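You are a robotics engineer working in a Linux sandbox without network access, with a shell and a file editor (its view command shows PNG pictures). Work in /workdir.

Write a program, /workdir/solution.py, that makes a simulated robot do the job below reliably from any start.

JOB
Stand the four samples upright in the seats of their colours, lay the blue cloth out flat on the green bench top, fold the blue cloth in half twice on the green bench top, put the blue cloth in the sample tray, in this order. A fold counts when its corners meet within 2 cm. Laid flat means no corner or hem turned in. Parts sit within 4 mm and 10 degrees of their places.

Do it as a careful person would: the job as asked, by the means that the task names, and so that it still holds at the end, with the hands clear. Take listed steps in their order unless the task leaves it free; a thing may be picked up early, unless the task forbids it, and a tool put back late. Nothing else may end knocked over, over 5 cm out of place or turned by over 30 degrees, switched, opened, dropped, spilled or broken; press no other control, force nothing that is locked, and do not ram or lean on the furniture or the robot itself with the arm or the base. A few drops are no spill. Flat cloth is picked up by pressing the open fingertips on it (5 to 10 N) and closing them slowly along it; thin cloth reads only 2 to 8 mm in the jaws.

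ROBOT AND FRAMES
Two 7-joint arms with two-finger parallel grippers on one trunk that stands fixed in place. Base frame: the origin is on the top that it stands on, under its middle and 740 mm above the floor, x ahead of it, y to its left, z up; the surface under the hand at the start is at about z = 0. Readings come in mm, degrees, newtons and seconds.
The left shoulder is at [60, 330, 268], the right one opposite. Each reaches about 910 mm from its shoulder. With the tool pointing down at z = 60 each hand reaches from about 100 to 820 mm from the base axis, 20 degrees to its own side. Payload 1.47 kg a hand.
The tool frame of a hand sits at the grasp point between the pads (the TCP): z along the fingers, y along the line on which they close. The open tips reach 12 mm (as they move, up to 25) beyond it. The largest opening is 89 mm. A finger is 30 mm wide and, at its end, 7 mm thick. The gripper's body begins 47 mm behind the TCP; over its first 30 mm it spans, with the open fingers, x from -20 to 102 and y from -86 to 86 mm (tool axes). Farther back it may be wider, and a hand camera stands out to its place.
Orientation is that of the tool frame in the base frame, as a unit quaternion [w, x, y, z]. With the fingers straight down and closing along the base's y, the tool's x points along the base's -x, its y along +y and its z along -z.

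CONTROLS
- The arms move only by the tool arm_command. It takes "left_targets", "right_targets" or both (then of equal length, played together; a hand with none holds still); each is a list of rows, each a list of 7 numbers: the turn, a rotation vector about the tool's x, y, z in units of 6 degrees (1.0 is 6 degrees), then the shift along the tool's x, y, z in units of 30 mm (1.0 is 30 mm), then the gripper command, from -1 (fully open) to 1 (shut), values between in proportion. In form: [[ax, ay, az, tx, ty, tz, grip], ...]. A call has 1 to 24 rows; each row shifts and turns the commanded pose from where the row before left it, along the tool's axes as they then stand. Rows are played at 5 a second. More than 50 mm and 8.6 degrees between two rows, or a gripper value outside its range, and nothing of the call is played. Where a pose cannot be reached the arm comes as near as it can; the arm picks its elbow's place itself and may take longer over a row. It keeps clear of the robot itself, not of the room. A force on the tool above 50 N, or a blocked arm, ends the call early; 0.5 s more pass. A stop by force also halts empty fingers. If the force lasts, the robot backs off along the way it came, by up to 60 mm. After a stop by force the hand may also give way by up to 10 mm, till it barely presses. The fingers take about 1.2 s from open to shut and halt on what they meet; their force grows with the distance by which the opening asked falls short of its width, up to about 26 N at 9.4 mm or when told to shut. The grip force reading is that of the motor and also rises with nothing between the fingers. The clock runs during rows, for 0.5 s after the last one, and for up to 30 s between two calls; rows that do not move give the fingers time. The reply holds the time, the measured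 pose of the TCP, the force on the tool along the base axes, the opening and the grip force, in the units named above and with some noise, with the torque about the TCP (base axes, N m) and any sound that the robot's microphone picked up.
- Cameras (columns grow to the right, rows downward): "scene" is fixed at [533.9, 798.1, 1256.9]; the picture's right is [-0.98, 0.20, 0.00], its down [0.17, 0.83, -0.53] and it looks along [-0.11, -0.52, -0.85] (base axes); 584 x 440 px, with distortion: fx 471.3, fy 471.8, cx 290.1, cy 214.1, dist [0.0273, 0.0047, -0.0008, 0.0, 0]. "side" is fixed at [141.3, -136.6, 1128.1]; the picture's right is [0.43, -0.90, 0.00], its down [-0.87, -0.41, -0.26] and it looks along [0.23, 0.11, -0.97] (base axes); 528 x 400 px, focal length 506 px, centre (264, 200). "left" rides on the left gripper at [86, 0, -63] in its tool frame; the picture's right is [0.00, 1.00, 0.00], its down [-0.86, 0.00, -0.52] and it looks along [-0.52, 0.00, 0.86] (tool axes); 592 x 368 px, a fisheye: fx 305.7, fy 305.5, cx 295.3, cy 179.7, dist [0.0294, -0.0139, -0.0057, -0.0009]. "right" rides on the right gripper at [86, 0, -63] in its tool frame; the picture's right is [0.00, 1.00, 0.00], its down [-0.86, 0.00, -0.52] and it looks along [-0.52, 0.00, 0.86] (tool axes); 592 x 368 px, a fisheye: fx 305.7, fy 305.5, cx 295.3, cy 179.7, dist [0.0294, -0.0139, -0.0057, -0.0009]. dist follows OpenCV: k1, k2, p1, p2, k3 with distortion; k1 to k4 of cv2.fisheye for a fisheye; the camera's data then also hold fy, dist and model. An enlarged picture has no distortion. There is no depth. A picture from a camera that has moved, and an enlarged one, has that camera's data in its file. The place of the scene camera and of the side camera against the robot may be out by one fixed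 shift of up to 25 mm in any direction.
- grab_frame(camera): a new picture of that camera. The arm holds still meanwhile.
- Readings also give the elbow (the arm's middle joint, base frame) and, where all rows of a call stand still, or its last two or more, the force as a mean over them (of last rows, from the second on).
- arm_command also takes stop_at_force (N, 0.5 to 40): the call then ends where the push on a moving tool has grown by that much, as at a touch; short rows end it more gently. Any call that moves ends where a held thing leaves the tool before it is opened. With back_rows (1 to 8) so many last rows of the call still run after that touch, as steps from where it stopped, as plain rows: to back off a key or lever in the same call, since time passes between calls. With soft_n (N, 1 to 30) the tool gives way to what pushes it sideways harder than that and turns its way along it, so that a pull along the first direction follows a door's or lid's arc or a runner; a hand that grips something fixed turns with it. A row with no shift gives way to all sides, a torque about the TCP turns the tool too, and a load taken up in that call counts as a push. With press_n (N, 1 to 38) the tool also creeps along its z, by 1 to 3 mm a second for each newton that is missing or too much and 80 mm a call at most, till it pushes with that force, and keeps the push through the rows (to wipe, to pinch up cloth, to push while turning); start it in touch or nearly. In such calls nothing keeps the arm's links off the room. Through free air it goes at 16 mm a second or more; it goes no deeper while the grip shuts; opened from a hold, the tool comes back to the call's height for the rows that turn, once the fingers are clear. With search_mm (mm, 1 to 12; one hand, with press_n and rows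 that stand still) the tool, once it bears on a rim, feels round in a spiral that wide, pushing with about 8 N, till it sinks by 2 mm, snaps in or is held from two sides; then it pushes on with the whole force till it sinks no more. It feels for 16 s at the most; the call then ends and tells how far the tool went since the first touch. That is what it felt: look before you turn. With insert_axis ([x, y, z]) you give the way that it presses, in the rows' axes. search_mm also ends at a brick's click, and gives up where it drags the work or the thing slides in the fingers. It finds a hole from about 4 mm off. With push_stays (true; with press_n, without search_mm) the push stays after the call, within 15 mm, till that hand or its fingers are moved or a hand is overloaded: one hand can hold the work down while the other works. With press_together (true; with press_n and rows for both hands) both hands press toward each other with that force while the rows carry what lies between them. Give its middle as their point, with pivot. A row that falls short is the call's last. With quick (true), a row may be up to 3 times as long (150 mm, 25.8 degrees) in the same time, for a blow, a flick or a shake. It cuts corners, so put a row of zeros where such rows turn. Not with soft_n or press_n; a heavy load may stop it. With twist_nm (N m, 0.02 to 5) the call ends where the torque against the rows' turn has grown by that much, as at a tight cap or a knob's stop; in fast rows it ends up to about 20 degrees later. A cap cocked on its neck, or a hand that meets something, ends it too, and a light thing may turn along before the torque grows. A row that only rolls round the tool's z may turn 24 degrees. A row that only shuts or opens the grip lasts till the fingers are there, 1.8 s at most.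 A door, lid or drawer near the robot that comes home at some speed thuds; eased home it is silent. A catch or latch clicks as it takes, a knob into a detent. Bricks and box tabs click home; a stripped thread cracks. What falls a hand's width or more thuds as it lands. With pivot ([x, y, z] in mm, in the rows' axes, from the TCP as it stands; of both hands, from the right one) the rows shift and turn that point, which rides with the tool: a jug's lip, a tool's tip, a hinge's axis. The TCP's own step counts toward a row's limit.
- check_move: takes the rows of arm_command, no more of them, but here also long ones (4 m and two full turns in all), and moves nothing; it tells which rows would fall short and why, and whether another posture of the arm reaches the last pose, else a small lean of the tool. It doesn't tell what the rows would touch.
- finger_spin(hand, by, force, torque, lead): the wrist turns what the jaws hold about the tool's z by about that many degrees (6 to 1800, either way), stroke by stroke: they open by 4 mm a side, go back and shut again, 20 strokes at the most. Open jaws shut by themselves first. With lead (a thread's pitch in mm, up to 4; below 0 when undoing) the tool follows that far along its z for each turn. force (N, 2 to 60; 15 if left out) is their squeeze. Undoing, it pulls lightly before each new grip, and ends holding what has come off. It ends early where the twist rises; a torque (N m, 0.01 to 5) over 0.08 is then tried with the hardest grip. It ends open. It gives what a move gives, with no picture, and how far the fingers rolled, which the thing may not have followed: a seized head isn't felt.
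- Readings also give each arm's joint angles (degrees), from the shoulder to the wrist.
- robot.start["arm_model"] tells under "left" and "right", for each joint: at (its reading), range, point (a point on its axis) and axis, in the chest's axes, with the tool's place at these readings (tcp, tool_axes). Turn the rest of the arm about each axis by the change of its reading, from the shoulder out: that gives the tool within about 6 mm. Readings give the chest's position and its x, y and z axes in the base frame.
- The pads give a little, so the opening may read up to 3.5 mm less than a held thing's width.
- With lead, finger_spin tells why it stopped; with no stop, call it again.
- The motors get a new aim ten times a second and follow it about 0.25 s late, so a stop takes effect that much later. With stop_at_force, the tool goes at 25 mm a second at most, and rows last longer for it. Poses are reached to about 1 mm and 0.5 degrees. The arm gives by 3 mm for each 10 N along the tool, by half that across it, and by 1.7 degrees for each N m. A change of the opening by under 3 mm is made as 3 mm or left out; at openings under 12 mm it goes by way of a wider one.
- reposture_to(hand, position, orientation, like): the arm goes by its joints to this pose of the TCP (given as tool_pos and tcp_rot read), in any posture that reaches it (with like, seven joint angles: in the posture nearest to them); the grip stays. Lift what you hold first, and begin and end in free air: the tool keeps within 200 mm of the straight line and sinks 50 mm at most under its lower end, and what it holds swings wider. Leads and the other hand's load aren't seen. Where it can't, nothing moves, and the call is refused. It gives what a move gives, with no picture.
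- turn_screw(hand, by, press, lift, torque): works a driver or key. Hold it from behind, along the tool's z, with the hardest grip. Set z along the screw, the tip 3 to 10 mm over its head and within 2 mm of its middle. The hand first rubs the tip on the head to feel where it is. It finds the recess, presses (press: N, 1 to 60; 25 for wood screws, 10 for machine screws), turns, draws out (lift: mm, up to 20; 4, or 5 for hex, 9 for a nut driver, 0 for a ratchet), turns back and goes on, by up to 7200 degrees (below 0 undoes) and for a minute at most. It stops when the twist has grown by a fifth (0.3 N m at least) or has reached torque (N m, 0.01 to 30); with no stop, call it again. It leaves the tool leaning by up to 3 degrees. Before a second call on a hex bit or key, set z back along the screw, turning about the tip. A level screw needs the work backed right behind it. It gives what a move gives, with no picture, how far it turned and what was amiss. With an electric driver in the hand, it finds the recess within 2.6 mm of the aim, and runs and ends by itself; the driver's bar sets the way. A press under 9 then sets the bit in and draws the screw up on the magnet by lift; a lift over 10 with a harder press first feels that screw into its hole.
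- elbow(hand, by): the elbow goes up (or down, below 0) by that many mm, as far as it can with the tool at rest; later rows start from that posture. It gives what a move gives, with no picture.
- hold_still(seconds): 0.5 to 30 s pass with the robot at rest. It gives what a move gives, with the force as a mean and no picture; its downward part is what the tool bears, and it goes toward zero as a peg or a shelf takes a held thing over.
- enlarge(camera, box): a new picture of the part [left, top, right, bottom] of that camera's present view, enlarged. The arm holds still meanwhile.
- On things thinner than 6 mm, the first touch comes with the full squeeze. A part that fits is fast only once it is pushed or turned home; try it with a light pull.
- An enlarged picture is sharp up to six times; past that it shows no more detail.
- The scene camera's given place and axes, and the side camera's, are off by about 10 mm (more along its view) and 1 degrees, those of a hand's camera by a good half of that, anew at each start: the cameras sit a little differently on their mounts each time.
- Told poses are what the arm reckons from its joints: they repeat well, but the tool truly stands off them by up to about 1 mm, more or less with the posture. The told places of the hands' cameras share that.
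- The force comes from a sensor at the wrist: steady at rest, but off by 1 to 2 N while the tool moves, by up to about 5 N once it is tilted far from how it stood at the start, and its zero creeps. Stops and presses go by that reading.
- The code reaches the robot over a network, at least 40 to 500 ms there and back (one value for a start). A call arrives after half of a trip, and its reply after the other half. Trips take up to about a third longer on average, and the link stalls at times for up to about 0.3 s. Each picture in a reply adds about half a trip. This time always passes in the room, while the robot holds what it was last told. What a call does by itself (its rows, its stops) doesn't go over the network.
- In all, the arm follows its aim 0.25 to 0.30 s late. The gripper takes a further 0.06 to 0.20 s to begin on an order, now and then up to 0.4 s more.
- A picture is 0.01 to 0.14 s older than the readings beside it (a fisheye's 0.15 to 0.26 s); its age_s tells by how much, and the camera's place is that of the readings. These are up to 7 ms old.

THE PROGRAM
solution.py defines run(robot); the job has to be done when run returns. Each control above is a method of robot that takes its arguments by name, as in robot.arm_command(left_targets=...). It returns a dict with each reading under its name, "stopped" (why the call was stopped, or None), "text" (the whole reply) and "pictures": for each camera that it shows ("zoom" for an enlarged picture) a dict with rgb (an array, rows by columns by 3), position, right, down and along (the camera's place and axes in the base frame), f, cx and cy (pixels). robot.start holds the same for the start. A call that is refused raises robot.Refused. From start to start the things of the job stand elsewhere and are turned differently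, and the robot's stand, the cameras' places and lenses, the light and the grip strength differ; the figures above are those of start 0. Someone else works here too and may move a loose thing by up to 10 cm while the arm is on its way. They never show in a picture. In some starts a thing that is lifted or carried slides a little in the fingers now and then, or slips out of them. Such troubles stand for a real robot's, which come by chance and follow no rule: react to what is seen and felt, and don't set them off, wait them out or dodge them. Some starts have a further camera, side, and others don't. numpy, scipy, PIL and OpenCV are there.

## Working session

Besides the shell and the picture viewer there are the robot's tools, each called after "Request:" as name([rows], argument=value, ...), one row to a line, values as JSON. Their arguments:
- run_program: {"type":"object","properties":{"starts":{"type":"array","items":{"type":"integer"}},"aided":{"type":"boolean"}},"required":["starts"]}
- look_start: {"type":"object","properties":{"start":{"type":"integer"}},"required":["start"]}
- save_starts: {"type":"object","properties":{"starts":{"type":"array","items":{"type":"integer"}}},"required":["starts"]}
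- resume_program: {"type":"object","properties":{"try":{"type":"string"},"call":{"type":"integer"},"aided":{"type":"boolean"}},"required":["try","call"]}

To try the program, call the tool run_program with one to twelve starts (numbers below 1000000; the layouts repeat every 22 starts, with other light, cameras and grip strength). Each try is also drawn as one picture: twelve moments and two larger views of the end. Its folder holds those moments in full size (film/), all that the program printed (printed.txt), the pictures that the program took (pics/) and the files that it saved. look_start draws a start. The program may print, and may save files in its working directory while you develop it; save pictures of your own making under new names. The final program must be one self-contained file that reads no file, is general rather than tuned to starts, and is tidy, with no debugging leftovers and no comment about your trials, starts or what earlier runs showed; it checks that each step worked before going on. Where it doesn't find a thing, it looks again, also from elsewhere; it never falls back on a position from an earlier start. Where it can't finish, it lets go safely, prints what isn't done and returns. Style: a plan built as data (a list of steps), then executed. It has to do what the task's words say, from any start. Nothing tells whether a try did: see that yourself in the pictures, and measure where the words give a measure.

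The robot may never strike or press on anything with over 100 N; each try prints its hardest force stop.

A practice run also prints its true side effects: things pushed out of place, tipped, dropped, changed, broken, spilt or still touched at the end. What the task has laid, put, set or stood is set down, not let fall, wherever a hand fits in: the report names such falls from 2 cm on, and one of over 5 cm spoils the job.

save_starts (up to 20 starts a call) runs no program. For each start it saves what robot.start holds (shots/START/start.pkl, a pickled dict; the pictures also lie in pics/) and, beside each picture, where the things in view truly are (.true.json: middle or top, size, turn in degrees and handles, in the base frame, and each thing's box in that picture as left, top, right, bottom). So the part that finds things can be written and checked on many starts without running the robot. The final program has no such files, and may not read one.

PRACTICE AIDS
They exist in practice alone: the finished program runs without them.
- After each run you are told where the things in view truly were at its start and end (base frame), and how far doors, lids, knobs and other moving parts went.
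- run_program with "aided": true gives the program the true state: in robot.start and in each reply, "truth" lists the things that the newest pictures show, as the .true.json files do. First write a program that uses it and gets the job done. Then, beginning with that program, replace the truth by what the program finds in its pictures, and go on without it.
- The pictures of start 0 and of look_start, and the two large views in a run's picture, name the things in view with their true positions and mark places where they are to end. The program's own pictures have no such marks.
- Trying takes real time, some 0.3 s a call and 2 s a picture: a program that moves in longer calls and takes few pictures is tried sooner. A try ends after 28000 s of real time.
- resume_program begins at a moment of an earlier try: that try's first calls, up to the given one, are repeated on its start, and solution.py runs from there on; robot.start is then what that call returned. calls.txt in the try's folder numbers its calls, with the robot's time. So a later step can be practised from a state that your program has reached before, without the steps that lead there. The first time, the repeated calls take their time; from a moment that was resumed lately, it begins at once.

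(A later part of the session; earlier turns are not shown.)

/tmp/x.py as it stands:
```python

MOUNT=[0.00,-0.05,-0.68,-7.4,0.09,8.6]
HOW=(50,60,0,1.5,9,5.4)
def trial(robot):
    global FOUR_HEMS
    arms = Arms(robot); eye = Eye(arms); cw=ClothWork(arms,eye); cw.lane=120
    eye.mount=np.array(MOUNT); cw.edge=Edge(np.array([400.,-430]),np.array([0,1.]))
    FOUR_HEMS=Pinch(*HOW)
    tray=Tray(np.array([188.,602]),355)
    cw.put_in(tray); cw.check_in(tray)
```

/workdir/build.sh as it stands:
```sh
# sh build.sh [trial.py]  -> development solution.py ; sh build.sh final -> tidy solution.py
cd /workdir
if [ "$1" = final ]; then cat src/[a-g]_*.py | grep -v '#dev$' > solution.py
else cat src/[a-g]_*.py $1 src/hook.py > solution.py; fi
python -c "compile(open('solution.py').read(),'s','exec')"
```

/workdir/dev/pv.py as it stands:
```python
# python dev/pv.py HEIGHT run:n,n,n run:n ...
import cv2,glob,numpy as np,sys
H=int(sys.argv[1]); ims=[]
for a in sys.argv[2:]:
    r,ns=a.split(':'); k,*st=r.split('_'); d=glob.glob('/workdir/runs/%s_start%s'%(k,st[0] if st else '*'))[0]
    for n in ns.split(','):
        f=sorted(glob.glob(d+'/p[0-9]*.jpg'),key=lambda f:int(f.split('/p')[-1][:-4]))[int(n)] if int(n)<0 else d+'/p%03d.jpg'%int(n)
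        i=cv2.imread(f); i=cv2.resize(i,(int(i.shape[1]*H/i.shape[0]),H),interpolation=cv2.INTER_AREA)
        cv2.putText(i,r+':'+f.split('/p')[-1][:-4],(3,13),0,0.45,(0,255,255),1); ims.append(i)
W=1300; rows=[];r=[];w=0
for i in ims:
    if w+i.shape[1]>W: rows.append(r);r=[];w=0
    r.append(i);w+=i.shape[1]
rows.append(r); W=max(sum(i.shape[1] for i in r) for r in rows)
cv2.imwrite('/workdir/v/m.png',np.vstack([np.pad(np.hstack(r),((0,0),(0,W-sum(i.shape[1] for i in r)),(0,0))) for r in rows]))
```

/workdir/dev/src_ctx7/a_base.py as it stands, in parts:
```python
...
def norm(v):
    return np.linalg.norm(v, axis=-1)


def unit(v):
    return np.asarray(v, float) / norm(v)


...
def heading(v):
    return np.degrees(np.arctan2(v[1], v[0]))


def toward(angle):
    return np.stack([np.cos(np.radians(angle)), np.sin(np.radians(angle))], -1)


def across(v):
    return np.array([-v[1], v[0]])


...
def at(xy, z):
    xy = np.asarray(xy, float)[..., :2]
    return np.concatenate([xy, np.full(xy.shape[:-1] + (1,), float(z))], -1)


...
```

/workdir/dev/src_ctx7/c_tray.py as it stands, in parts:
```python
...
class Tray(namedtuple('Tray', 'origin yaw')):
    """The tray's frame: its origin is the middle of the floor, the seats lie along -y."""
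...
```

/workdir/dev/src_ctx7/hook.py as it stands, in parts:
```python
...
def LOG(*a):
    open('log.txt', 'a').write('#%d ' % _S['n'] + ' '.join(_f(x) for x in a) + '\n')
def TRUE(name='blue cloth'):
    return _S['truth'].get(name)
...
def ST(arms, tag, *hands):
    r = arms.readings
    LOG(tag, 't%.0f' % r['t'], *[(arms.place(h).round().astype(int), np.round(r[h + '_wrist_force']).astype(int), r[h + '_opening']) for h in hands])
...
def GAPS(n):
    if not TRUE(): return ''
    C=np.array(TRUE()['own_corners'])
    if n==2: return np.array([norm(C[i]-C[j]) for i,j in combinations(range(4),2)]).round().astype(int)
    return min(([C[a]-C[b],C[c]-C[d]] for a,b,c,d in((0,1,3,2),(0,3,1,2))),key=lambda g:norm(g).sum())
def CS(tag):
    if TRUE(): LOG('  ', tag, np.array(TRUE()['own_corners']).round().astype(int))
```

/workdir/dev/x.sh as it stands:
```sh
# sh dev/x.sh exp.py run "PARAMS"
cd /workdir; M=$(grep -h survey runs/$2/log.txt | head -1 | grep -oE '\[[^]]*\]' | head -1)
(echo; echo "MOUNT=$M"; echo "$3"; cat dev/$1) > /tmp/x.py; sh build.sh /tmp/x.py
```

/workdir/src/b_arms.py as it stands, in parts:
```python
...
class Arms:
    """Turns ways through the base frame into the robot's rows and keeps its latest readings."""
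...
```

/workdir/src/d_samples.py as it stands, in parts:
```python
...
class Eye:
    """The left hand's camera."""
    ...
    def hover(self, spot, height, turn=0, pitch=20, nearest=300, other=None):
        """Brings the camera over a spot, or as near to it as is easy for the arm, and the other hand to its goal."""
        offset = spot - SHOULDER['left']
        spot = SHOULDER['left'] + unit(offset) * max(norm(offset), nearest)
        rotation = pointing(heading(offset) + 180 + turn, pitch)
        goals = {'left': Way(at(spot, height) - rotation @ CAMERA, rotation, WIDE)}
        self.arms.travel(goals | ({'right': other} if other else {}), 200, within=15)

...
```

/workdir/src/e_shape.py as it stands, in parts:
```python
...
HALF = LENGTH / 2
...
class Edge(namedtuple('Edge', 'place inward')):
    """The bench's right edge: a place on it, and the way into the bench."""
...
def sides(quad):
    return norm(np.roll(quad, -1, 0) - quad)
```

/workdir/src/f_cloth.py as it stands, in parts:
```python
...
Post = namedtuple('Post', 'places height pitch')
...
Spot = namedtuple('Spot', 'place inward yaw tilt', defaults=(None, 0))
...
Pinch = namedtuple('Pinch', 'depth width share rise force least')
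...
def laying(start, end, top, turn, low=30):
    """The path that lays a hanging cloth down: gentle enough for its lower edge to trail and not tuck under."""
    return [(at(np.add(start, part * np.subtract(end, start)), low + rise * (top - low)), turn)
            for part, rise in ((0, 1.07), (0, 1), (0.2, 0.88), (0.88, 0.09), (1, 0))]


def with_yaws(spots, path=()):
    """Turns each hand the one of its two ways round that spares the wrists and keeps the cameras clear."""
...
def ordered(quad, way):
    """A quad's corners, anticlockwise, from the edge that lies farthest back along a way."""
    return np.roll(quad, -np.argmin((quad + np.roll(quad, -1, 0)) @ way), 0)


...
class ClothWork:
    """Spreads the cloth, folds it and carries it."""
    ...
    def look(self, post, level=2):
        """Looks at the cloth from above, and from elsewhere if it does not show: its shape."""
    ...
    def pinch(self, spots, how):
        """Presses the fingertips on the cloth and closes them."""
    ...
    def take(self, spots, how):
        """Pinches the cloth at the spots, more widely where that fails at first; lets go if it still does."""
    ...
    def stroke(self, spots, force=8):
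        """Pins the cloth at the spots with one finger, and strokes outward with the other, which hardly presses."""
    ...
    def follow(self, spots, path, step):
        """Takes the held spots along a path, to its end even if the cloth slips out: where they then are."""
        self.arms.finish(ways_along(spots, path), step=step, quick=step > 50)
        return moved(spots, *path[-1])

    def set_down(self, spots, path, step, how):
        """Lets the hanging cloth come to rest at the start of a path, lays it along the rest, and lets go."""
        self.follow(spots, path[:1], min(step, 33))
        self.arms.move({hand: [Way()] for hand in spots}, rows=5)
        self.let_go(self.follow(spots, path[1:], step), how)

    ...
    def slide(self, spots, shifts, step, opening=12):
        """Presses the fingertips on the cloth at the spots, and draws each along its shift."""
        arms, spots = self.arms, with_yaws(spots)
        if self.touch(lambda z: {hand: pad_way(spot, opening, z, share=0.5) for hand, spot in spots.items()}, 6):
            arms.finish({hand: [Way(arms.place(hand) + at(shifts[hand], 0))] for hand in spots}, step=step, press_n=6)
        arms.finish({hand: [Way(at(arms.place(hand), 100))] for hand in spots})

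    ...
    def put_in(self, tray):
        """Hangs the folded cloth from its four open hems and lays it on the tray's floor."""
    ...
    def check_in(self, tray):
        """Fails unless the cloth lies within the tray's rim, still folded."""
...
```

View /workdir/v/m.png

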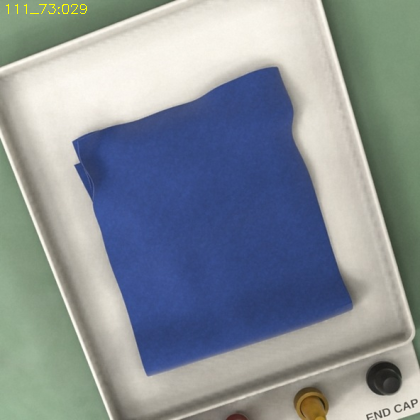

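```bash
cd /workdir; cat > dev/e56.py <<'E'
def trial(robot):
    global FOUR_HEMS
    arms = Arms(robot); eye = Eye(arms); cw=ClothWork(arms,eye); cw.lane=120
    eye.mount=np.array(MOUNT); cw.edge=Edge(np.array([400.,-430]),np.array([0,1.]))
    FOUR_HEMS=Pinch(*HOW)
    tray=Tray(np.array([188.,602]),355)
    cw.put_in(tray); CS('slid'); back=-toward(tray.yaw+90)
    cw.stroke(with_yaws({'left':Spot(tray.origin-10*back,back)})); CS('ironed'); LOG(GAPS(2))
    for a in (1,):
        inw=unit(back+across(back)*a*0.6); corner=tray.origin-83*back-a*70*across(back)
        cw.stroke(with_yaws({'left':Spot(corner+85*inw,inw)})); CS('corner'); LOG(GAPS(2))
    cw.check_in(tray)
E
sh dev/x.sh e56.py 102_start73 "HOW=(50,60,0,1.5,9,5.4)"
```

```text
(no output)
```

Request:
resume_program(try="102_start73", call=230, aided=true)

```text
start 73: the program ran to its end; ended at 564 s after 43 calls; force stops 0; side effects: none; picture: runs/112_start73/film.png
truly, at the start (base frame, mm): green handle middle [239.0, 626.0, 30.0], turned -5.0 degrees; red runner middle [226.0, 532.0, 20.0], turned -5.0 degrees; brass ferrule middle [136.0, 535.0, 27.0], turned -5.0 degrees; black end cap middle [149.0, 629.0, 16.0], turned -5.0 degrees; blue cloth middle [164.0, -154.0, 19.0], its own corners [[159.0, -167.0, 1.0], [194.0, -268.0, 13.0], [179.0, -233.0, 1.0], [24.0, -58.0, 1.0]], 29% lying open; green bench top top [345.0, 195.0, 0.0], turned -90.0 degrees; sample tray top [187.0, 601.0, 4.0], turned -5.0 degrees; sample tray middle [184.0, 571.0, 14.0], turned -5.0 degrees
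truly, at the end (base frame, mm): green handle middle [86.0, 450.0, 31.0], turned -9.0 degrees; red runner middle [144.0, 445.0, 21.0], turned -4.0 degrees; brass ferrule middle [201.0, 440.0, 28.0], turned -5.0 degrees; black end cap middle [260.0, 434.0, 17.0], turned -4.0 degrees; blue cloth middle [174.0, 604.0, 8.0], its own corners [[118.0, 693.0, 5.0], [113.0, 692.0, 5.0], [121.0, 709.0, 5.0], [131.0, 705.0, 17.0]], 25% lying open; green bench top top [345.0, 195.0, 0.0], turned -90.0 degrees; sample tray top [187.0, 601.0, 4.0], turned -5.0 degrees; sample tray middle [184.0, 571.0, 14.0], turned -5.0 degrees
```

```bash
cd /workdir; sh dev/x.sh e56.py 102_start73 "HOW=(36,46,0,1.5,9,5.0)"
```

```text
(no output)
```

Request:
resume_program(try="102_start73", call=230, aided=true)

```text
start 73: the program ran to its end; ended at 565 s after 43 calls; force stops 0; side effects: none; picture: runs/113_start73/film.png
truly, at the start (base frame, mm): green handle middle [239.0, 626.0, 30.0], turned -5.0 degrees; red runner middle [226.0, 532.0, 20.0], turned -5.0 degrees; brass ferrule middle [136.0, 535.0, 27.0], turned -5.0 degrees; black end cap middle [149.0, 629.0, 16.0], turned -5.0 degrees; blue cloth middle [164.0, -154.0, 19.0], its own corners [[159.0, -167.0, 1.0], [194.0, -268.0, 13.0], [179.0, -233.0, 1.0], [24.0, -58.0, 1.0]], 29% lying open; green bench top top [345.0, 195.0, 0.0], turned -90.0 degrees; sample tray top [187.0, 601.0, 4.0], turned -5.0 degrees; sample tray middle [184.0, 571.0, 14.0], turned -5.0 degrees
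truly, at the end (base frame, mm): green handle middle [86.0, 450.0, 31.0], turned -9.0 degrees; red runner middle [144.0, 445.0, 21.0], turned -4.0 degrees; brass ferrule middle [201.0, 440.0, 28.0], turned -5.0 degrees; black end cap middle [260.0, 434.0, 17.0], turned -4.0 degrees; blue cloth middle [191.0, 566.0, 11.0], its own corners [[216.0, 604.0, 5.0], [168.0, 602.0, 5.0], [123.0, 675.0, 5.0], [126.0, 673.0, 7.0]], 25% lying open; green bench top top [345.0, 195.0, 0.0], turned -90.0 degrees; sample tray top [187.0, 601.0, 4.0], turned -5.0 degrees; sample tray middle [184.0, 571.0, 14.0], turned -5.0 degrees
```

```bash
cd /workdir; cut -c1-230 runs/11[23]*/log.txt; python dev/pv.py 420 112_73:-1 113_73:-1
```

```text
#5 look 0.26 (((396,-60,1),(397,-66,2),(396,-56,1),(400,-61,11)),0.27,16.0)
#5 FOLD [-1.54,3.7,-3.6,4.6] 1.84 [1.19,1.21,1.19,2.2] 0 [6,4,11,10,11,12]
#5 carry ([473,-105],[-0.03,-1.00],-182,0) 73.6 (222,222,250,349,367)
#10 pinched t496 ([476,-100,26],[1,3,10],7.9)
#11 hangs t499 ([471,-106,228],[0,0,0],7.6)
#11    hangs [[404,-79,197],[402,-81,205],[416,-78,211],[429,-108,242]]
#14 carried t511 ([180,517,210],[0,0,0],7.6)
#14    carried [[114,547,179],[113,545,186],[127,548,193],[138,517,224]]
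#19    laid [[130,710,5],[121,705,5],[129,718,5],[137,713,35]]
#24    slid [[121,669,5],[114,665,5],[120,678,5],[130,673,28]]
#28    stroked [[120,671,5],[112,669,5],[118,683,5],[127,681,22]]
#29    stroked [[120,672,5],[112,670,5],[118,684,5],[129,684,24]]
#30    stroked [[120,674,5],[113,671,5],[118,685,5],[130,684,25]]
#31    ironed [[120,674,5],[113,671,5],[118,685,5],[129,685,24]]
#31 [8,11,24,15,29,22]
#35    stroked [[119,679,5],[112,679,5],[119,695,5],[132,690,29]]
#36    stroked [[118,682,4],[111,681,5],[119,698,5],[132,697,25]]
#37    stroked [[118,693,4],[112,693,5],[120,709,4],[126,712,15]]
#38    corner [[118,693,5],[113,692,5],[121,709,5],[131,705,17]]
#38 [5,16,21,19,25,16]
#43 look 0.24 (((118,693,5),(113,692,5),(121,709,5),(131,705,17)),0.25,23.0)
#43 TRAY [3.0,-2.0,-5.9,-20.8] 3.3 [0.80,7.0,0.42,0.77] 37 [104,107] [5,16,21,19,25,16]
#43 END real 290
#5 look 0.26 (((396,-60,1),(397,-66,2),(396,-56,1),(400,-61,11)),0.27,16.0)
#5 FOLD [-1.54,3.7,-3.6,4.6] 1.84 [1.19,1.21,1.19,2.2] 0 [6,4,11,10,11,12]
#5 carry ([474,-91.1],[-0.03,-1.00],-182,0) 73.6 (222,222,250,349,367)
#10 pinched t496 ([477,-87,29],[-1,3,12],6.3)
#11 hangs t499 ([472,-91,235],[0,0,0],2.3)
#11    hangs [[493,32,44],[472,-45,168],[412,-60,225],[414,-113,235]]
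#14 carried t512 ([181,516,217],[0,0,0],2.3)
#14    carried [[237,572,8],[181,566,154],[124,552,206],[118,506,217]]
#19    laid [[226,632,7],[174,633,5],[126,707,5],[127,703,10]]
#24    slid [[218,602,5],[166,605,4],[124,669,5],[126,665,10]]
#28    stroked [[218,605,4],[169,604,4],[127,677,5],[128,672,11]]
#29    stroked [[218,602,4],[169,601,4],[126,673,5],[127,668,11]]
#30    stroked [[217,602,4],[168,601,4],[125,673,5],[125,668,11]]
#31    ironed [[217,603,5],[168,601,5],[124,673,5],[125,668,10]]
#31 [49,116,113,84,80,7]
#35    stroked [[217,603,5],[169,601,4],[125,675,5],[126,673,8]]
#36    stroked [[216,604,5],[168,601,4],[122,673,5],[128,664,8]]
#37    stroked [[216,604,5],[169,601,4],[123,675,5],[126,672,7]]
#38    corner [[216,604,5],[168,602,5],[123,675,5],[126,673,7]]
#38 [48,117,113,86,83,4]
#43 look 0.26 (((216,604,5),(168,602,5),(123,675,5),(126,673,7)),0.25,25.0)
#43 TRAY [4.9,6.9,-11.7,-0.41] 3.9 [1.85,4.7,2.0,0.54] 0 [89.8,131] [48,117,113,86,83,4]
#43 END real 267
```

View /workdir/v/m.png

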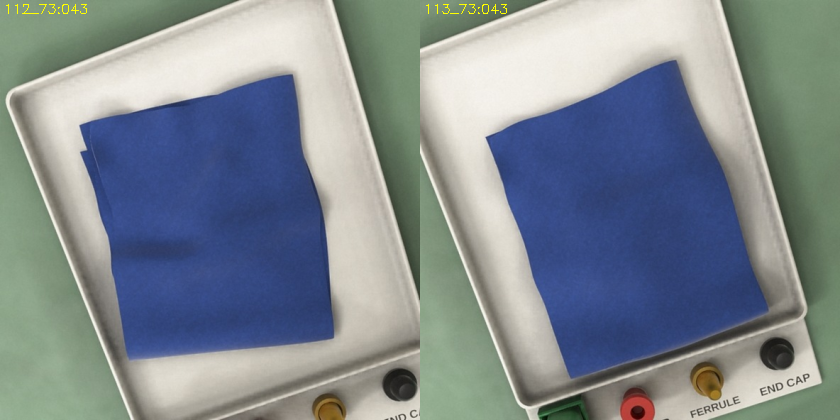

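```bash
cd /workdir; cat > dev/e57.py <<'E'
def G(tag):
    C=np.array(TRUE()['own_corners']); d=[C[i]-C[j] for i,j in combinations(range(4),2)]
    LOG(tag,C.astype(int),'3d %.0f'%max(norm(np.array(d))),'2d %.0f'%max(norm(np.array(d)[:,:2])),TRUE()['lies_open'],TRUE()['top_z'])
def trial(robot):
    arms = Arms(robot); eye = Eye(arms); cw=ClothWork(arms,eye); cw.lane=120
    how=Pinch(*HOW)
    quad=np.array([[553.,-58],[395,-56],[392,-254],[549,-257]])
    if SIDE_D: quad=np.roll(quad,-1,0)
    ext=157 if SIDE_D else HALF
    along=unit(quad[1]-quad[0]); inward=across(along); hem=(quad[0]+quad[1])/2+OFF*along
    top=ext-how.depth/2+25
    spot=with_yaws({'left':Spot(hem+how.depth*inward,inward)})['left']
    if not cw.take({'left':spot},how): return
    G('pinched')
    cw.follow({'left': spot}, [(at(spot.place + 0.15 * ext * inward, 0.55 * top), 0), (at(spot.place, 1.2 * top), 0)], 20)
    ST(arms,'hangs','left'); G('hangs')
    if FLIP: spot=spot._replace(inward=-inward)
    mid=np.array([400,-20.]); back=spot.inward
    path=laying(*(mid+np.outer((ext/2-12,28-ext/2),back)),top,0,32)
    cw.set_down({'left':spot},path,20,how._replace(width=28)); G('laid')
    cw.slide({'left': Spot(mid + 25 * back, across(back))}, {'left': 42 * back}, 5); G('slid')
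    eye.hover(mid,400); eye.look()
E
sh dev/x.sh e57.py 102_start73 "HOW=(50,60,0,1.5,9,5.4);SIDE_D=0;OFF=0;FLIP=1"
```

```text
(no output)
```

Request:
resume_program(try="102_start73", call=230, aided=true)

```text
start 73: the program ran to its end; ended at 521 s after 19 calls; force stops 0; side effects: none; picture: runs/114_start73/film.png
truly, at the start (base frame, mm): green handle middle [239.0, 626.0, 30.0], turned -5.0 degrees; red runner middle [226.0, 532.0, 20.0], turned -5.0 degrees; brass ferrule middle [136.0, 535.0, 27.0], turned -5.0 degrees; black end cap middle [149.0, 629.0, 16.0], turned -5.0 degrees; blue cloth middle [164.0, -154.0, 19.0], its own corners [[159.0, -167.0, 1.0], [194.0, -268.0, 13.0], [179.0, -233.0, 1.0], [24.0, -58.0, 1.0]], 29% lying open; green bench top top [345.0, 195.0, 0.0], turned -90.0 degrees; sample tray top [187.0, 601.0, 4.0], turned -5.0 degrees; sample tray middle [184.0, 571.0, 14.0], turned -5.0 degrees
truly, at the end (base frame, mm): green handle middle [86.0, 450.0, 31.0], turned -9.0 degrees; red runner middle [144.0, 445.0, 21.0], turned -4.0 degrees; brass ferrule middle [201.0, 440.0, 28.0], turned -5.0 degrees; black end cap middle [260.0, 434.0, 17.0], turned -4.0 degrees; blue cloth middle [393.0, -26.0, 6.0], its own corners [[341.0, -97.0, 18.0], [322.0, -105.0, 11.0], [325.0, -128.0, 3.0], [333.0, -135.0, 1.0]], 25% lying open; green bench top top [345.0, 195.0, 0.0], turned -90.0 degrees; sample tray top [187.0, 601.0, 4.0], turned -5.0 degrees
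```

```bash
cd /workdir; sh dev/x.sh e57.py 102_start73 "HOW=(50,60,0,1.5,9,5.4);SIDE_D=0;OFF=35;FLIP=0"
```

```text
(no output)
```

Request:
resume_program(try="102_start73", call=230, aided=true)

```text
start 73: the program ran to its end; ended at 520 s after 19 calls; force stops 0; side effects: none; picture: runs/115_start73/film.png
truly, at the start (base frame, mm): green handle middle [239.0, 626.0, 30.0], turned -5.0 degrees; red runner middle [226.0, 532.0, 20.0], turned -5.0 degrees; brass ferrule middle [136.0, 535.0, 27.0], turned -5.0 degrees; black end cap middle [149.0, 629.0, 16.0], turned -5.0 degrees; blue cloth middle [164.0, -154.0, 19.0], its own corners [[159.0, -167.0, 1.0], [194.0, -268.0, 13.0], [179.0, -233.0, 1.0], [24.0, -58.0, 1.0]], 29% lying open; green bench top top [345.0, 195.0, 0.0], turned -90.0 degrees; sample tray top [187.0, 601.0, 4.0], turned -5.0 degrees; sample tray middle [184.0, 571.0, 14.0], turned -5.0 degrees
truly, at the end (base frame, mm): green handle middle [86.0, 450.0, 31.0], turned -9.0 degrees; red runner middle [144.0, 445.0, 21.0], turned -4.0 degrees; brass ferrule middle [201.0, 440.0, 28.0], turned -5.0 degrees; black end cap middle [260.0, 434.0, 17.0], turned -4.0 degrees; blue cloth middle [430.0, -43.0, 4.0], its own corners [[364.0, 47.0, 1.0], [363.0, 46.0, 1.0], [368.0, 62.0, 1.0], [371.0, 57.0, 4.0]], 24% lying open; green bench top top [345.0, 195.0, 0.0], turned -90.0 degrees; sample tray top [187.0, 601.0, 4.0], turned -5.0 degrees
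```

```bash
cd /workdir; sh dev/x.sh e57.py 102_start73 "HOW=(50,60,0,1.5,9,5.4);SIDE_D=1;OFF=0;FLIP=0"
```

```text
(no output)
```

Request:
resume_program(try="102_start73", call=230, aided=true)

```text
start 73: the program ran to its end; ended at 519 s after 19 calls; force stops 0; side effects: none; picture: runs/116_start73/film.png
truly, at the start (base frame, mm): green handle middle [239.0, 626.0, 30.0], turned -5.0 degrees; red runner middle [226.0, 532.0, 20.0], turned -5.0 degrees; brass ferrule middle [136.0, 535.0, 27.0], turned -5.0 degrees; black end cap middle [149.0, 629.0, 16.0], turned -5.0 degrees; blue cloth middle [164.0, -154.0, 19.0], its own corners [[159.0, -167.0, 1.0], [194.0, -268.0, 13.0], [179.0, -233.0, 1.0], [24.0, -58.0, 1.0]], 29% lying open; green bench top top [345.0, 195.0, 0.0], turned -90.0 degrees; sample tray top [187.0, 601.0, 4.0], turned -5.0 degrees; sample tray middle [184.0, 571.0, 14.0], turned -5.0 degrees
truly, at the end (base frame, mm): green handle middle [86.0, 450.0, 31.0], turned -9.0 degrees; red runner middle [144.0, 445.0, 21.0], turned -4.0 degrees; brass ferrule middle [201.0, 440.0, 28.0], turned -5.0 degrees; black end cap middle [260.0, 434.0, 17.0], turned -4.0 degrees; blue cloth middle [426.0, -34.0, 10.0], its own corners [[323.0, -90.0, 1.0], [381.0, 12.0, 2.0], [354.0, 35.0, 1.0], [351.0, 62.0, 8.0]], 25% lying open; green bench top top [345.0, 195.0, 0.0], turned -90.0 degrees; sample tray top [187.0, 601.0, 4.0], turned -5.0 degrees
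```

```bash
cd /workdir; cut -c1-230 runs/11[456]*/log.txt; python dev/pv.py 400 114_73:-1 115_73:-1 116_73:-1
```

```text
#5 pinched t490 ([475,-104,27],[0,2,10],11.6)
#5 pinched [[417,-98,2],[410,-82,15],[407,-78,6],[431,-82,39]] 3d 43 2d 24 0.22 39.0
#6 hangs t494 ([472,-107,228],[0,0,0],7.3)
#6 hangs [[414,-102,195],[400,-92,207],[405,-81,201],[422,-88,236]] 3d 44 2d 23 0.07 236
#11 laid [[341,-141,18],[322,-151,12],[325,-174,5],[335,-179,1]] 3d 42 2d 38 0.24 32.0
#16 slid [[341,-97,18],[322,-105,11],[325,-128,3],[333,-135,1]] 3d 42 2d 39 0.25 27.0
#19 END real 126
#5 pinched t491 ([440,-103,26],[0,1,8],5.9)
#5 pinched [[399,-97,1],[400,-97,3],[399,-95,13],[405,-97,18]] 3d 18 2d 6 0.23 33.0
#6 hangs t494 ([437,-105,230],[0,0,0],5.3)
#6 hangs [[395,-97,203],[397,-97,205],[396,-97,218],[402,-98,222]] 3d 20 2d 7 0.07 237
#11 laid [[359,83,1],[359,82,2],[361,88,2],[364,89,12]] 3d 13 2d 9 0.24 25.0
#16 slid [[364,47,1],[363,46,1],[368,62,1],[371,57,4]] 3d 17 2d 17 0.24 20.0
#19 END real 127
#5 pinched t490 ([438,-158,26],[-2,1,10],8.2)
#5 pinched [[397,-80,1],[402,-89,2],[400,-78,1],[406,-81,19]] 3d 20 2d 11 0.23 31.0
#6 hangs t493 ([445,-153,182],[0,0,0],7.6)
#6 hangs [[322,-100,1],[405,-89,153],[404,-84,148],[411,-77,172]] 3d 194 2d 92 0.16 184
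#11 laid [[284,-92,1],[341,13,2],[318,38,1],[312,66,8]] 3d 161 2d 160 0.24 48.0
#16 slid [[323,-90,1],[381,12,2],[354,35,1],[351,62,8]] 3d 155 2d 155 0.25 40.0
#19 END real 115
```

View /workdir/v/m.png

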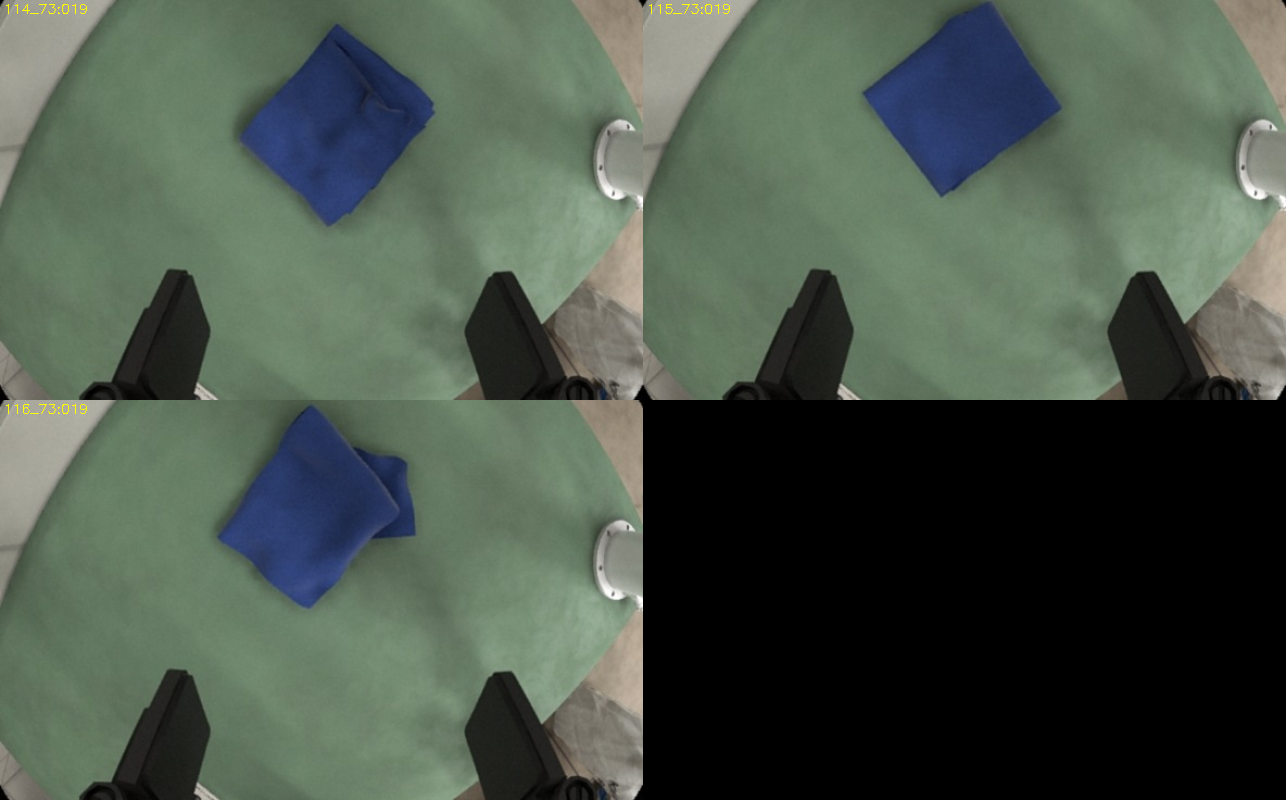

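```bash
cd /workdir; cat > dev/e57.py <<'E'
def G(tag):
    C=np.array(TRUE()['own_corners']); d=[C[i]-C[j] for i,j in combinations(range(4),2)]
    LOG(tag,C.astype(int),'3d %.0f'%max(norm(np.array(d))),'2d %.0f'%max(norm(np.array(d)[:,:2])),TRUE()['lies_open'],TRUE()['top_z'])
def trial(robot):
    arms = Arms(robot); eye = Eye(arms); cw=ClothWork(arms,eye); cw.lane=120
    eye.mount=np.array(MOUNT); cw.edge=Edge(np.array([400.,-430]),np.array([0,1.]))
    how=Pinch(*HOW)
    quad=np.array([[553.,-58],[395,-56],[392,-254],[549,-257]])
    ext=HALF
    along=unit(quad[1]-quad[0]); inward=across(along); hem=(quad[0]+quad[1])/2+OFF*along
    top=ext-how.depth/2+25
    spot=Spot(hem+how.depth*inward,inward,heading(-along))
    if not cw.pinch({'left':spot},how): return
    G('pinched')
    cw.follow({'left': spot}, [(at(spot.place + 0.15 * ext * inward, 0.55 * top), 0), (at(spot.place, 1.2 * top), 0), (at((400,-20), 340), 0)], 20)
    ST(arms,'hangs','left'); eye.look(); G('hangs')
    if not LAY: return
    mid=np.array([400,-20.]); back=spot.inward
    path=laying(*(mid+np.outer((ext/2-12,28-ext/2),back)),top+10,0,32)
    cw.set_down({'left':spot},path,20,how._replace(width=28)); G('laid'); LOG('end',path[-1][0],back)
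    q=ordered(cw.look(Post([mid],480,20),4).quad(),(0,-1)); LOG(q,sides(q),q.mean(0)); G('seen')
E
sh dev/x.sh e57.py 102_start73 "HOW=(50,60,0,2.0,9,4);OFF=42;LAY=1"
```

```text
(no output)
```

Request:
resume_program(try="102_start73", call=230, aided=true)

```text
start 73: the program ran to its end; ended at 521 s after 20 calls; force stops 0; side effects: none; picture: runs/117_start73/film.png
truly, at the start (base frame, mm): green handle middle [239.0, 626.0, 30.0], turned -5.0 degrees; red runner middle [226.0, 532.0, 20.0], turned -5.0 degrees; brass ferrule middle [136.0, 535.0, 27.0], turned -5.0 degrees; black end cap middle [149.0, 629.0, 16.0], turned -5.0 degrees; blue cloth middle [164.0, -154.0, 19.0], its own corners [[159.0, -167.0, 1.0], [194.0, -268.0, 13.0], [179.0, -233.0, 1.0], [24.0, -58.0, 1.0]], 29% lying open; green bench top top [345.0, 195.0, 0.0], turned -90.0 degrees; sample tray top [187.0, 601.0, 4.0], turned -5.0 degrees; sample tray middle [184.0, 571.0, 14.0], turned -5.0 degrees
truly, at the end (base frame, mm): green handle middle [86.0, 450.0, 31.0], turned -9.0 degrees; red runner middle [144.0, 445.0, 21.0], turned -4.0 degrees; brass ferrule middle [201.0, 440.0, 28.0], turned -5.0 degrees; black end cap middle [260.0, 434.0, 17.0], turned -4.0 degrees; blue cloth middle [431.0, -3.0, 7.0], its own corners [[367.0, 82.0, 1.0], [366.0, 80.0, 2.0], [368.0, 87.0, 1.0], [390.0, 82.0, 33.0]], 23% lying open; green bench top top [345.0, 195.0, 0.0], turned -90.0 degrees; sample tray top [187.0, 601.0, 4.0], turned -5.0 degrees
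```

```bash
cd /workdir; sh dev/x.sh e57.py 102_start73 "HOW=(50,60,0,-1.0,9,4);OFF=42;LAY=0"
```

```text
(no output)
```

Request:
resume_program(try="102_start73", call=230, aided=true)

```text
start 73: the program ran to its end; ended at 500 s after 9 calls; force stops 0; side effects: sm cloth is still touched; picture: runs/118_start73/film.png
truly, at the start (base frame, mm): green handle middle [239.0, 626.0, 30.0], turned -5.0 degrees; red runner middle [226.0, 532.0, 20.0], turned -5.0 degrees; brass ferrule middle [136.0, 535.0, 27.0], turned -5.0 degrees; black end cap middle [149.0, 629.0, 16.0], turned -5.0 degrees; blue cloth middle [164.0, -154.0, 19.0], its own corners [[159.0, -167.0, 1.0], [194.0, -268.0, 13.0], [179.0, -233.0, 1.0], [24.0, -58.0, 1.0]], 29% lying open; green bench top top [345.0, 195.0, 0.0], turned -90.0 degrees; sample tray top [187.0, 601.0, 4.0], turned -5.0 degrees; sample tray middle [184.0, 571.0, 14.0], turned -5.0 degrees
truly, at the end (base frame, mm): green handle middle [86.0, 450.0, 31.0], turned -9.0 degrees; red runner middle [144.0, 445.0, 21.0], turned -4.0 degrees; brass ferrule middle [201.0, 440.0, 28.0], turned -5.0 degrees; black end cap middle [260.0, 434.0, 17.0], turned -4.0 degrees; blue cloth middle [420.0, -24.0, 240.0], its own corners [[370.0, -18.0, 309.0], [369.0, -17.0, 308.0], [374.0, -7.0, 308.0], [372.0, -16.0, 326.0]], 9% lying open; green bench top top [345.0, 195.0, 0.0], turned -90.0 degrees; sample tray top [187.0, 601.0, 4.0], turned -5.0 degrees
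```

```bash
cd /workdir; ls -d runs/11[7-9]*; cut -c1-230 runs/11[78]*/log.txt; python dev/pv.py 368 117_73:0,-1 118_73:0
```

```text
runs/117_start73
runs/118_start73
#6 pinched t494 ([433,-103,26],[1,1,8],6.9)
#6 pinched [[397,-100,1],[398,-99,3],[398,-95,8],[424,-98,40]] 3d 47 2d 27 0.23 40.0
#7 hangs t499 ([399,-19,335],[0,0,0],6.3)
#9 hangs [[364,-15,307],[365,-13,311],[363,-11,318],[391,-18,348]] 3d 49 2d 29 0.08 348
#14 laid [[367,82,1],[366,80,2],[368,87,1],[390,82,33]] 3d 39 2d 24 0.23 33.0
#14 end [401,49.5,32.0] [-0.01,-1.00]
#20 look 0.23 (((367,82,1),(366,80,2),(368,87,1),(390,82,33)),0.23,33.0)
#20 [[522,81.8],[374,85.5],[340,-73.3],[502,-108]] [148,162,166,191] [434,-3.6]
#20 seen [[367,82,1],[366,80,2],[368,87,1],[390,82,33]] 3d 39 2d 24 0.23 33.0
#20 END real 127
#6 pinched t494 ([434,-107,28],[0,3,15],4.3)
#6 pinched [[403,-103,5],[402,-102,5],[403,-99,4],[406,-103,22]] 3d 19 2d 5 0.23 36.0
#7   short 9 left [400,-20.0,340,-0.73] [4,3,43,97,-2,81,-134]
#7 hangs t499 ([400,-19,331],[0,0,0],4.0)
#9 hangs [[370,-18,309],[369,-17,308],[374,-7,308],[372,-16,326]] 3d 20 2d 12 0.09 340
#9 END real 68[ WARN:0@0.009] global loadsave.cpp:275 findDecoder imread_('/workdir/runs/117_start73/p000.jpg'): can't open/read file: check file path/integrity
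Traceback (most recent call last):
  File "/workdir/dev/pv.py", line 8, in <module>
    i=cv2.imread(f); i=cv2.resize(i,(int(i.shape[1]*H/i.shape[0]),H),interpolation=cv2.INTER_AREA)
                                         ^^^^^^^
AttributeError: 'NoneType' object has no attribute 'shape'
```

```bash
cd /workdir; python dev/pv.py 368 117_73:9,20 118_73:9
```

```text
(no output)
```

View /workdir/v/m.png

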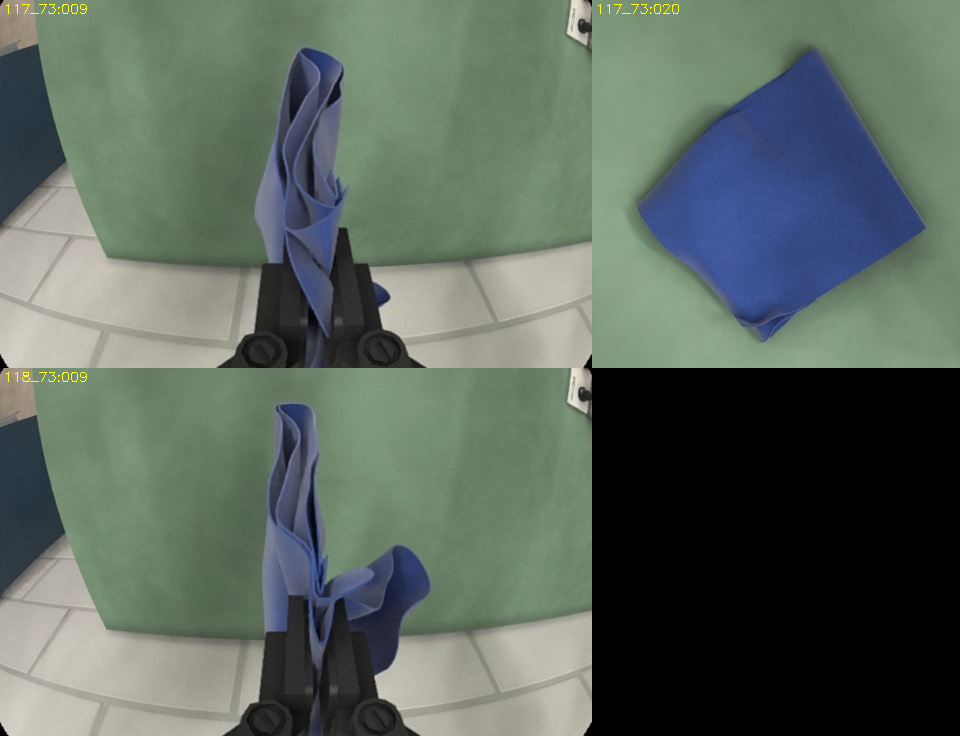

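```bash
cd /workdir; wc -l src/*.py; cat build.sh; cat dev/x.sh; cat dev/e57.py
```

```text
  162 src/a_base.py
  189 src/b_arms.py
  142 src/c_tray.py
  295 src/d_samples.py
  145 src/e_shape.py
  604 src/f_cloth.py
   55 src/g_plan.py
   58 src/hook.py
 1650 total
# sh build.sh [trial.py]  -> development solution.py ; sh build.sh final -> tidy solution.py
cd /workdir
if [ "$1" = final ]; then cat src/[a-g]_*.py | grep -v '#dev$' > solution.py
else cat src/[a-g]_*.py $1 src/hook.py > solution.py; fi
python -c "compile(open('solution.py').read(),'s','exec')"
# sh dev/x.sh exp.py run "PARAMS"
cd /workdir; M=$(grep -h survey runs/$2/log.txt | head -1 | grep -oE '\[[^]]*\]' | head -1)
(echo; echo "MOUNT=$M"; echo "$3"; cat dev/$1) > /tmp/x.py; sh build.sh /tmp/x.py
def G(tag):
    C=np.array(TRUE()['own_corners']); d=[C[i]-C[j] for i,j in combinations(range(4),2)]
    LOG(tag,C.astype(int),'3d %.0f'%max(norm(np.array(d))),'2d %.0f'%max(norm(np.array(d)[:,:2])),TRUE()['lies_open'],TRUE()['top_z'])
def trial(robot):
    arms = Arms(robot); eye = Eye(arms); cw=ClothWork(arms,eye); cw.lane=120
    eye.mount=np.array(MOUNT); cw.edge=Edge(np.array([400.,-430]),np.array([0,1.]))
    how=Pinch(*HOW)
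    quad=np.array([[553.,-58],[395,-56],[392,-254],[549,-257]])
    ext=HALF
    along=unit(quad[1]-quad[0]); inward=across(along); hem=(quad[0]+quad[1])/2+OFF*along
    top=ext-how.depth/2+25
    spot=Spot(hem+how.depth*inward,inward,heading(-along))
    if not cw.pinch({'left':spot},how): return
    G('pinched')
    cw.follow({'left': spot}, [(at(spot.place + 0.15 * ext * inward, 0.55 * top), 0), (at(spot.place, 1.2 * top), 0), (at((400,-20), 340), 0)], 20)
    ST(arms,'hangs','left'); eye.look(); G('hangs')
    if not LAY: return
    mid=np.array([400,-20.]); back=spot.inward
    path=laying(*(mid+np.outer((ext/2-12,28-ext/2),back)),top+10,0,32)
    cw.set_down({'left':spot},path,20,how._replace(width=28)); G('laid'); LOG('end',path[-1][0],back)
    q=ordered(cw.look(Post([mid],480,20),4).quad(),(0,-1)); LOG(q,sides(q),q.mean(0)); G('seen')
```

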